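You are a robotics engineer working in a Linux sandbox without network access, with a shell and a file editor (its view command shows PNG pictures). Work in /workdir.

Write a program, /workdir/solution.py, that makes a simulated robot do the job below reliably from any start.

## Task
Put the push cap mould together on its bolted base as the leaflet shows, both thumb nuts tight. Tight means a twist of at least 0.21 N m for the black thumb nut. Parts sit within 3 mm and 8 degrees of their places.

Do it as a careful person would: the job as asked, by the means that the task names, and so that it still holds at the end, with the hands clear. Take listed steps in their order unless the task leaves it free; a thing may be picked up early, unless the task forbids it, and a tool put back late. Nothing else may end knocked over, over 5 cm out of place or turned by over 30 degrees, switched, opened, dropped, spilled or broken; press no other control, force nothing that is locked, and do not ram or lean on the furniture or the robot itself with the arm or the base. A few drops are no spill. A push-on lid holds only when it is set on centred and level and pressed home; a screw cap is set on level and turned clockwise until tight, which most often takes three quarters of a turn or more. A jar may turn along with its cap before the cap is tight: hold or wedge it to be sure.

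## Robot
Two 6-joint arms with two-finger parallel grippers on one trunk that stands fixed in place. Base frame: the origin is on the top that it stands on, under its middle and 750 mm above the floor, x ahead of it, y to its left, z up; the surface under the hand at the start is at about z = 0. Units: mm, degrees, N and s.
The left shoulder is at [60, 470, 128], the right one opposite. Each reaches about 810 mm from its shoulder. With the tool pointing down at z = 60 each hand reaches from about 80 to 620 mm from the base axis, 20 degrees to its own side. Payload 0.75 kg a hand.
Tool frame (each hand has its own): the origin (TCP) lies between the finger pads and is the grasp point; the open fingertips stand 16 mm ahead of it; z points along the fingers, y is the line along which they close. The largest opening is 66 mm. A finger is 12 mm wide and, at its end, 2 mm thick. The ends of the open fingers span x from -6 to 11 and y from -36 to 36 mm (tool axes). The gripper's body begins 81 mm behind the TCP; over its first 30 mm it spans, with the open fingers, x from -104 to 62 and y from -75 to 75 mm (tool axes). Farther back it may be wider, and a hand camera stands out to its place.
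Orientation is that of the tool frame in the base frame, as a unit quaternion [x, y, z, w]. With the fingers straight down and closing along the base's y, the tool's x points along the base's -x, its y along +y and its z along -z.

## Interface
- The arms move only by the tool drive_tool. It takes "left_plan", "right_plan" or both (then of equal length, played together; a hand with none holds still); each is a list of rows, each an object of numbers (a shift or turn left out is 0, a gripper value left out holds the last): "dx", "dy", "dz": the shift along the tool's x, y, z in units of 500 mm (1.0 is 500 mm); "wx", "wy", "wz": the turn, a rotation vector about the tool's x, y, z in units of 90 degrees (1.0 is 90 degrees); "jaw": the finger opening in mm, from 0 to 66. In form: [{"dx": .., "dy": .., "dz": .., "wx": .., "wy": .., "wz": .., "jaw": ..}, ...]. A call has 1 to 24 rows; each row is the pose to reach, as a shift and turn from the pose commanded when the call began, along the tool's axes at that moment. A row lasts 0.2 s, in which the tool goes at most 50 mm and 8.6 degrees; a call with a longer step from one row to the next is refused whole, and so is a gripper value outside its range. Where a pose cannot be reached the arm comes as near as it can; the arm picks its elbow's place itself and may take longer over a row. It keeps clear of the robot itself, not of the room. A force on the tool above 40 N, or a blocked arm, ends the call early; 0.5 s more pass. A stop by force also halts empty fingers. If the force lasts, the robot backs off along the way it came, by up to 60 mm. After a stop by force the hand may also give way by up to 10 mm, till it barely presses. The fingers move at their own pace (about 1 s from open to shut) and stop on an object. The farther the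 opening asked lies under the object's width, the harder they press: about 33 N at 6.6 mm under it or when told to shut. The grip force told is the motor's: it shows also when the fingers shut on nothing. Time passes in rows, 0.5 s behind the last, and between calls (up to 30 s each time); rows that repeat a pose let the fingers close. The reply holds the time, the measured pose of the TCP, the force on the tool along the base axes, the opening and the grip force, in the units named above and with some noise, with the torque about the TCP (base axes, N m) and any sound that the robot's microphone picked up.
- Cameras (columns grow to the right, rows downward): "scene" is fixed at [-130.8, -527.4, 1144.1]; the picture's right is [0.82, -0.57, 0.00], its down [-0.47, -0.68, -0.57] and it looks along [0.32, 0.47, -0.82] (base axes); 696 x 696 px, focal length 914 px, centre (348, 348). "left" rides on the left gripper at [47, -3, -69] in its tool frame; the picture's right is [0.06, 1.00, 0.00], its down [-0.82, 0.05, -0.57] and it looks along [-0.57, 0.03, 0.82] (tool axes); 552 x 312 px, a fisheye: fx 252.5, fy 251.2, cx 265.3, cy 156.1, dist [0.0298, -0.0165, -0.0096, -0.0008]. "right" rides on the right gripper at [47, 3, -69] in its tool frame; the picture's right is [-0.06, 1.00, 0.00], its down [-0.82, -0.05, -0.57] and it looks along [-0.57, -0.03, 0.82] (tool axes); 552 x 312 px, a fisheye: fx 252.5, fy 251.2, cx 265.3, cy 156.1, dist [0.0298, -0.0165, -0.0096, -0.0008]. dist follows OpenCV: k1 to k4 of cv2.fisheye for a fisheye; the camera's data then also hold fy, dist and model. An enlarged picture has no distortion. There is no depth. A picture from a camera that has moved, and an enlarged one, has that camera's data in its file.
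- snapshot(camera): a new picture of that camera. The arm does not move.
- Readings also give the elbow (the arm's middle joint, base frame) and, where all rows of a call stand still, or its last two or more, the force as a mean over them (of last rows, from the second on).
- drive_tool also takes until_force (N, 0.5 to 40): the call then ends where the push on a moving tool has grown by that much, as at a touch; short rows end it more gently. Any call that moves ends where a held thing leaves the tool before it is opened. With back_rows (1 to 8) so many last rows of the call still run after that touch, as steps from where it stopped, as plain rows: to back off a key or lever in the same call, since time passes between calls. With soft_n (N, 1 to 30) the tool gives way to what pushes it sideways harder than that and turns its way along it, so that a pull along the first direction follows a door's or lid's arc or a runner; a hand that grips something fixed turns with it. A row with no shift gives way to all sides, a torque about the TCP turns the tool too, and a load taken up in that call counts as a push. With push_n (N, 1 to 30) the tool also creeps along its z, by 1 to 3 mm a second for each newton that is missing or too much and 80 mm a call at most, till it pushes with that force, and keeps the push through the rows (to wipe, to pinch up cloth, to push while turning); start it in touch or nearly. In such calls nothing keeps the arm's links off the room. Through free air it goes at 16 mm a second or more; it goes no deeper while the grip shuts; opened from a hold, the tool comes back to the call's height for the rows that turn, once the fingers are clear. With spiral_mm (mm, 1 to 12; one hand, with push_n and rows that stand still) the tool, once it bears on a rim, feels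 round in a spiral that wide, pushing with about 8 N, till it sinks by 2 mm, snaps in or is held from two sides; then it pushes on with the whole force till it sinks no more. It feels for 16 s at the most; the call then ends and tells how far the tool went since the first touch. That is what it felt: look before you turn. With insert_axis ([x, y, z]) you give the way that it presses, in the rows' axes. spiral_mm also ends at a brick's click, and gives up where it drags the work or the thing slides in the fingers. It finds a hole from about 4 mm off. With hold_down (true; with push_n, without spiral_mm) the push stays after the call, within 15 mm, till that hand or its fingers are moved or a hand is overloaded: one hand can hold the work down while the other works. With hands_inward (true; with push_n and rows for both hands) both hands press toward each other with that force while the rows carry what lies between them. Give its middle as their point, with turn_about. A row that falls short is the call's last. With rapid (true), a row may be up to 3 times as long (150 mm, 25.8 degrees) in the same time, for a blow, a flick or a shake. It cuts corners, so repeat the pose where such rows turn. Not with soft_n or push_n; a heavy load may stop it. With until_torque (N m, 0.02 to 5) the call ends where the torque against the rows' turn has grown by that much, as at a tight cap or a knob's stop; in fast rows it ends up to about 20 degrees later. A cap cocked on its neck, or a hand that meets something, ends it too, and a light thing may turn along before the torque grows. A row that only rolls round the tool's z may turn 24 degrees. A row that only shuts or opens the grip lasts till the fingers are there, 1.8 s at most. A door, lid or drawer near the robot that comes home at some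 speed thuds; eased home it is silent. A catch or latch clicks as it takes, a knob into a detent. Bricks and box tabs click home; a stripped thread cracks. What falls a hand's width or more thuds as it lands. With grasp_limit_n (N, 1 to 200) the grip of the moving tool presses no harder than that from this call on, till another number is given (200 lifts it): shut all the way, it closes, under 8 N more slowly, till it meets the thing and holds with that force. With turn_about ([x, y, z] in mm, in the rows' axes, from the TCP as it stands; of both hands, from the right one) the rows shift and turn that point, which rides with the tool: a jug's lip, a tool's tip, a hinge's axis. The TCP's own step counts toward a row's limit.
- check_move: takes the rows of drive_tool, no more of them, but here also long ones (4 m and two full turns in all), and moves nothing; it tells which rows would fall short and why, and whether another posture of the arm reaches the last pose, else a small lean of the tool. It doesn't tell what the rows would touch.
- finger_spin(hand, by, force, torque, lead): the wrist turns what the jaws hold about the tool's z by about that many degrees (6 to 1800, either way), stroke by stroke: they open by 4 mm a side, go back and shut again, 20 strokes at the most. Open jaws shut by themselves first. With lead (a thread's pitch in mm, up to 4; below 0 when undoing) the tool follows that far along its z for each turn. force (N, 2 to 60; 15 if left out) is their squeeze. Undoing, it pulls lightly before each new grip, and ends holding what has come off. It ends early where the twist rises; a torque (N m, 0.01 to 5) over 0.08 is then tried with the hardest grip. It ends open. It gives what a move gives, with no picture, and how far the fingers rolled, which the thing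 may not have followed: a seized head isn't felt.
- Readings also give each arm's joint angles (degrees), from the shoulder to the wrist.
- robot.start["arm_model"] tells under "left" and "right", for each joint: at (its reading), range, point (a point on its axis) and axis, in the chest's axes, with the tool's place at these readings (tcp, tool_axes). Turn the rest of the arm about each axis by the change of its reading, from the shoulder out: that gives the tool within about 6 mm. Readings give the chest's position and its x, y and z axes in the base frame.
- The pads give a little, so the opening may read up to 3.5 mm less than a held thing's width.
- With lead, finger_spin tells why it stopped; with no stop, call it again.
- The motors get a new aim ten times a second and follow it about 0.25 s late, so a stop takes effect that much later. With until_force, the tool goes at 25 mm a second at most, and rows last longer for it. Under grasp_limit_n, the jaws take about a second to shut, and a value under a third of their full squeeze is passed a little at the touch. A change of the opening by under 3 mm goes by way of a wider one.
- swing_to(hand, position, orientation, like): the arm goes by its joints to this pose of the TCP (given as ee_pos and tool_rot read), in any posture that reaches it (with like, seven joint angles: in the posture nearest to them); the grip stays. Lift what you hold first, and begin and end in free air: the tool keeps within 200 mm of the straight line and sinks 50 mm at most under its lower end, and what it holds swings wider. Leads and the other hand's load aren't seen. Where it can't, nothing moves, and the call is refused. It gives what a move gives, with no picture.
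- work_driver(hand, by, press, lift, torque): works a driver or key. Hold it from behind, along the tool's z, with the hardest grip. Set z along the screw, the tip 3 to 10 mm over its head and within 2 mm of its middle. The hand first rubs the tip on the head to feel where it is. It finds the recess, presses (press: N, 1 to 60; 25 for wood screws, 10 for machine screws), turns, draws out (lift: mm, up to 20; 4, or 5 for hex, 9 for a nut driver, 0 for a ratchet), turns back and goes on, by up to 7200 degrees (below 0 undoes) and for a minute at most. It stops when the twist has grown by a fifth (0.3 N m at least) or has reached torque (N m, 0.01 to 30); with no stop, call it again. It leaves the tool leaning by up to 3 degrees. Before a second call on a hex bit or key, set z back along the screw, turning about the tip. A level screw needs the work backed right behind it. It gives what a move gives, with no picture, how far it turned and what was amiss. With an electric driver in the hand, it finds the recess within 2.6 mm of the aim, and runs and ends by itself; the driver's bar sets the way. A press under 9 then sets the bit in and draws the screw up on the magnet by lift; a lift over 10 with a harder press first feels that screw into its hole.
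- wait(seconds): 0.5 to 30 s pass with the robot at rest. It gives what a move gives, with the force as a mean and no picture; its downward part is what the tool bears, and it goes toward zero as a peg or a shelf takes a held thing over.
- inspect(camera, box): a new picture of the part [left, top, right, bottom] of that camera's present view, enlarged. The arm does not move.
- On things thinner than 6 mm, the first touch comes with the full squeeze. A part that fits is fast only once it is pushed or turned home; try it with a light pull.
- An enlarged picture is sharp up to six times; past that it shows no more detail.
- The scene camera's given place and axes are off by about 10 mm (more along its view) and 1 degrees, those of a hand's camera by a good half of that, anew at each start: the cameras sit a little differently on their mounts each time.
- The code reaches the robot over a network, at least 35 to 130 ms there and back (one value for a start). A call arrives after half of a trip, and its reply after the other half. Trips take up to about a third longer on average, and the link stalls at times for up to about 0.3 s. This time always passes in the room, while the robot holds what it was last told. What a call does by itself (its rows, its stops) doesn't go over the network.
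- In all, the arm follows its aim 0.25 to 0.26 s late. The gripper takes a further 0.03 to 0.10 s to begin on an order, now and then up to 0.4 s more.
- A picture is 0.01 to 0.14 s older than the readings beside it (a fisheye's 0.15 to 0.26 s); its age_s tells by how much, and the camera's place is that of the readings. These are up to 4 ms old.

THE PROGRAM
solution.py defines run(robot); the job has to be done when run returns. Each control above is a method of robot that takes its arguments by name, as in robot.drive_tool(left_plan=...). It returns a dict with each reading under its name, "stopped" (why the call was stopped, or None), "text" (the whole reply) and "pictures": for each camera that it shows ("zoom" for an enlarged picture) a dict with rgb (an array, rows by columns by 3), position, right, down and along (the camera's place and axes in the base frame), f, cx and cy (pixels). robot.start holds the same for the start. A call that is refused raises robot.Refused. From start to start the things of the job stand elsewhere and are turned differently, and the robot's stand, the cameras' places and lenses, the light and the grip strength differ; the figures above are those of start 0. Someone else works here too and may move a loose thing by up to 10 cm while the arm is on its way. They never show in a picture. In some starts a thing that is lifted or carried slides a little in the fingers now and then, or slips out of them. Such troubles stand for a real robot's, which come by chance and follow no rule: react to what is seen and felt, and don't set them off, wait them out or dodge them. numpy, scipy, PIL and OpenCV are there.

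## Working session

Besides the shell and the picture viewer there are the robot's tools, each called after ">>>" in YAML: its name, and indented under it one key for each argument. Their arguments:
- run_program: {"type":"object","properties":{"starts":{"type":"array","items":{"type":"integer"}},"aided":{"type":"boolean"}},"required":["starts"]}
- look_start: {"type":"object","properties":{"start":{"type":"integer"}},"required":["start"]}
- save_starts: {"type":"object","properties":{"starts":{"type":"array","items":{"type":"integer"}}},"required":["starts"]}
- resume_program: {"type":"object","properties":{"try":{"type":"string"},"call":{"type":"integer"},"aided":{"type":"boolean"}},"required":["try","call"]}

Start 0 reads:
time_s: 0.0
left_ee_pos: [293.2, 199.1, 312.4]
left_tool_rot: [0.001, 1.0, 0.008, -0.005]
left_contact_force: [-0.1, 0.1, -0.4]
left_torque: [-0.04, 0.03, -0.02]
left_opening: 65.9
left_grip_force: 0.1
left_joint angles: [49.3, 2.9, 0.0, 70.2, -0.1, 108.0, 49.1]
left_elbow: [108.5, 412.6, 423.2]
right_ee_pos: [334.2, -111.9, 262.2]
right_tool_rot: [-0.004, 1.0, -0.009, -0.007]
right_contact_force: [-0.6, 0.4, 1.4]
right_torque: [-0.02, -0.02, 0.03]
right_opening: 66.0
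right_grip_force: 0.0
right_joint angles: [52.5, 21.4, 0.0, 53.8, 0.1, 106.1, 52.1]
right_elbow: [161.1, -338.3, 384.9]
chest position: [0.0, -0.1, 128.2]
chest axes: [[1.0, 0.0004, 0.0], [-0.0004, 1.0, 0.0], [0.0, 0.0, 1.0]]
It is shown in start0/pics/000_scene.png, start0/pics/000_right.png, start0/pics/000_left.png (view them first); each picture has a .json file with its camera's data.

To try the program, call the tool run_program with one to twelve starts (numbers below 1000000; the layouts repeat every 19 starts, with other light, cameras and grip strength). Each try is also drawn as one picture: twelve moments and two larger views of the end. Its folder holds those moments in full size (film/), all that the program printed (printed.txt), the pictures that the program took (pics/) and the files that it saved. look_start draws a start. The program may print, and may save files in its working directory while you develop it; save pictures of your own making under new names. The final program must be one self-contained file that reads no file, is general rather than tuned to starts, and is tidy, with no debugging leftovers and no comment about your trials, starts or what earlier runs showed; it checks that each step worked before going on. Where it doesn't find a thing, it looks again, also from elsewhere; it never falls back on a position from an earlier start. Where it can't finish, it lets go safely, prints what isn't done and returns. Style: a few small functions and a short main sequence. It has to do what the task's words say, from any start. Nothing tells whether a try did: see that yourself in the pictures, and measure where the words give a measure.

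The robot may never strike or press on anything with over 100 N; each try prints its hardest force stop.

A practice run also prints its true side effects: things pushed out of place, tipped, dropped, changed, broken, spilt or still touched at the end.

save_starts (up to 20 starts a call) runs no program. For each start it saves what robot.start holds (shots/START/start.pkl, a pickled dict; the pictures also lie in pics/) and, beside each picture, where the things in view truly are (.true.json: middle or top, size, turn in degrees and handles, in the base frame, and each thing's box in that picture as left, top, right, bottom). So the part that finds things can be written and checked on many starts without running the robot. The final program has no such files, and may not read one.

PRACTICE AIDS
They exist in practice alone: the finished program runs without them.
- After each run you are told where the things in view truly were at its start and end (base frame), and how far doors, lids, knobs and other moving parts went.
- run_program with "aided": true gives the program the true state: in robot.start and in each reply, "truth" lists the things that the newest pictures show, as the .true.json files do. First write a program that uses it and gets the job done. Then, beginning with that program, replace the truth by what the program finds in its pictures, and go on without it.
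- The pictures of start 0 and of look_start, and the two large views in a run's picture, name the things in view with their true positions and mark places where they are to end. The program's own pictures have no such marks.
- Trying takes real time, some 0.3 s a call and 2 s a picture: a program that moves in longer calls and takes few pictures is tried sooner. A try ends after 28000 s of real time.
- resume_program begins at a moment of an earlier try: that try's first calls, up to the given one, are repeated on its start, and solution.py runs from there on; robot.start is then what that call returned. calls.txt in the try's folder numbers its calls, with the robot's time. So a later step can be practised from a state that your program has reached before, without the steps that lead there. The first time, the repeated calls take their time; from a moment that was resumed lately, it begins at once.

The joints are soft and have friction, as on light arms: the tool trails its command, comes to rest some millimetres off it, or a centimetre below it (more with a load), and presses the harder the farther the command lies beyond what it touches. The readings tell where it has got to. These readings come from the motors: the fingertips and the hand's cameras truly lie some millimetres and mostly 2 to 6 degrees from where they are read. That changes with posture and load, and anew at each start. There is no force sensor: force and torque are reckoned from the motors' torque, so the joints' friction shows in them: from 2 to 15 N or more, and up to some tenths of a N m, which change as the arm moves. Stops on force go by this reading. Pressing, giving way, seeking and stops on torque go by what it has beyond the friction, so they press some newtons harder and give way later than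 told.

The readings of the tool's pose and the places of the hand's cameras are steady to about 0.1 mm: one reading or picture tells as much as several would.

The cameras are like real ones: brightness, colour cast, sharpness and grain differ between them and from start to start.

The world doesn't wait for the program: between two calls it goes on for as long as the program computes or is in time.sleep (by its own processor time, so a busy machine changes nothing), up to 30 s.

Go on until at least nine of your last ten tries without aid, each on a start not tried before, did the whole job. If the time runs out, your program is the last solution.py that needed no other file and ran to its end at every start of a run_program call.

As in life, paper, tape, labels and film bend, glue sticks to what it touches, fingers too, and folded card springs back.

```bash
cd /workdir && ls -laR . | head -50 && cat start0/pics/*.json; nproc; free -g
```

```text
.:
total 16
drwxr-xr-x  4 agent agent 4096 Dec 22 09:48 .
drwxr-xr-x 22 root  root  4096 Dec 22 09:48 ..
drwxr-xr-x  2 agent agent 4096 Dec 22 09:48 pics
drwxr-xr-x  3 agent agent 4096 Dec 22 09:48 start0

./pics:
total 8
drwxr-xr-x 2 agent agent 4096 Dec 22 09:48 .
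drwxr-xr-x 4 agent agent 4096 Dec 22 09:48 ..

./start0:
total 12
drwxr-xr-x 3 agent agent 4096 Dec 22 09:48 .
drwxr-xr-x 4 agent agent 4096 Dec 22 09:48 ..
drwxr-xr-x 2 agent agent 4096 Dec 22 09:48 pics

./start0/pics:
total 1156
drwxr-xr-x 2 agent agent   4096 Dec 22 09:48 .
drwxr-xr-x 3 agent agent   4096 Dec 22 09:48 ..
-rw-r--r-- 1 agent agent    271 Jan  1  1970 000_left.json
-rw-r--r-- 1 agent agent 237882 Jan  1  1970 000_left.png
-rw-r--r-- 1 agent agent    276 Jan  1  1970 000_right.json
-rw-r--r-- 1 agent agent 243947 Jan  1  1970 000_right.png
-rw-r--r-- 1 agent agent    198 Jan  1  1970 000_scene.json
-rw-r--r-- 1 agent agent 672856 Jan  1  1970 000_scene.png
{"position": [247.0, 194.6, 381.8], "right": [-0.0569, 0.9982, 0.0157], "down": [0.823, 0.038, 0.5667], "along": [0.5652, 0.0452, -0.8238], "f": 252.5, "cx": 265.3, "cy": 156.1, "fy": 251.2, "dist": [0.0298, -0.0165, -0.0096, -0.0008], "model": "fisheye", "age_s": 0.202}{"position": [288.4, -108.2, 331.2], "right": [0.0534, 0.9984, -0.0177], "down": [0.8249, -0.0342, 0.5643], "along": [0.5628, -0.0448, -0.8254], "f": 252.5, "cx": 265.3, "cy": 156.1, "fy": 251.2, "dist": [0.0298, -0.0165, -0.0096, -0.0008], "model": "fisheye", "age_s": 0.198}{"position": [-130.8, -527.4, 1144.1], "right": [0.8227, -0.5684, 0.0], "down": [-0.4673, -0.6765, -0.5692], "along": [0.3235, 0.4683, -0.8222], "f": 914.1, "cx": 348.0, "cy": 348.0, "age_s": 0.125}2
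               total        used        free      shared  buff/cache   available
Mem:               3           0           3           0           0           3
Swap:              0           0           0
```

View /workdir/start0/pics/000_scene.png

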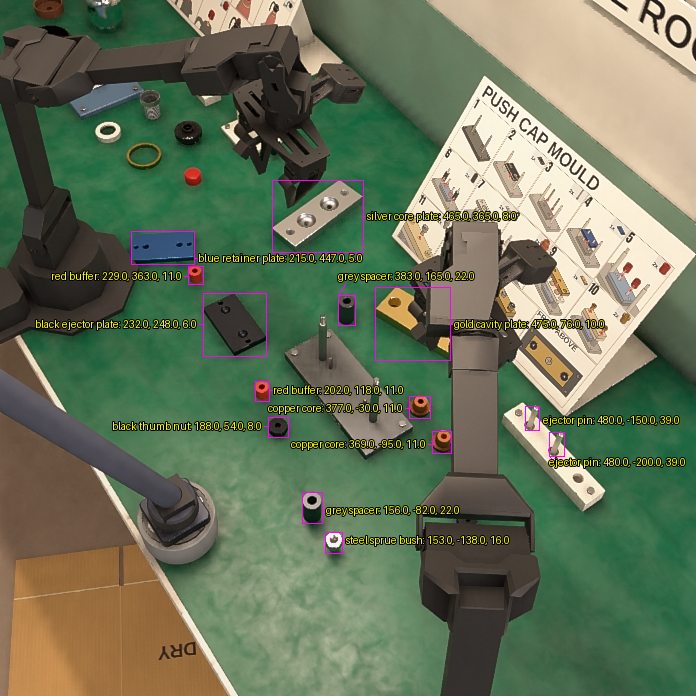

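View /workdir/start0/pics/000_right.png

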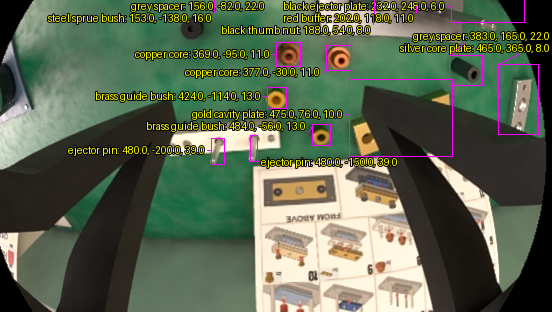

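View /workdir/start0/pics/000_left.png

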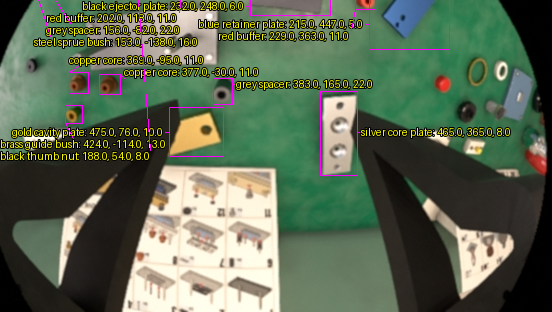

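>>> save_starts:
  starts: [0,1,2,3,4,5,6,7,8,9,10,11,12,13,14,15,16,17,18]

```text
shots/0: start.pkl, pics/000_scene.true.json, pics/000_right.true.json, pics/000_left.true.json
shots/1: start.pkl, pics/000_scene.true.json, pics/000_right.true.json, pics/000_left.true.json
shots/2: start.pkl, pics/000_scene.true.json, pics/000_right.true.json, pics/000_left.true.json
shots/3: start.pkl, pics/000_scene.true.json, pics/000_right.true.json, pics/000_left.true.json
shots/4: start.pkl, pics/000_scene.true.json, pics/000_right.true.json, pics/000_left.true.json
shots/5: start.pkl, pics/000_scene.true.json, pics/000_right.true.json, pics/000_left.true.json
shots/6: start.pkl, pics/000_scene.true.json, pics/000_right.true.json, pics/000_left.true.json
shots/7: start.pkl, pics/000_scene.true.json, pics/000_right.true.json, pics/000_left.true.json
shots/8: start.pkl, pics/000_scene.true.json, pics/000_right.true.json, pics/000_left.true.json
shots/9: start.pkl, pics/000_scene.true.json, pics/000_right.true.json, pics/000_left.true.json
shots/10: start.pkl, pics/000_scene.true.json, pics/000_right.true.json, pics/000_left.true.json
shots/11: start.pkl, pics/000_scene.true.json, pics/000_right.true.json, pics/000_left.true.json
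shots/12: start.pkl, pics/000_scene.true.json, pics/000_right.true.json, pics/000_left.true.json
shots/13: start.pkl, pics/000_scene.true.json, pics/000_right.true.json, pics/000_left.true.json
shots/14: start.pkl, pics/000_scene.true.json, pics/000_right.true.json, pics/000_left.true.json
shots/15: start.pkl, pics/000_scene.true.json, pics/000_right.true.json, pics/000_left.true.json
shots/16: start.pkl, pics/000_scene.true.json, pics/000_right.true.json, pics/000_left.true.json
shots/17: start.pkl, pics/000_scene.true.json, pics/000_right.true.json, pics/000_left.true.json
shots/18: start.pkl, pics/000_scene.true.json, pics/000_right.true.json, pics/000_left.true.json
```

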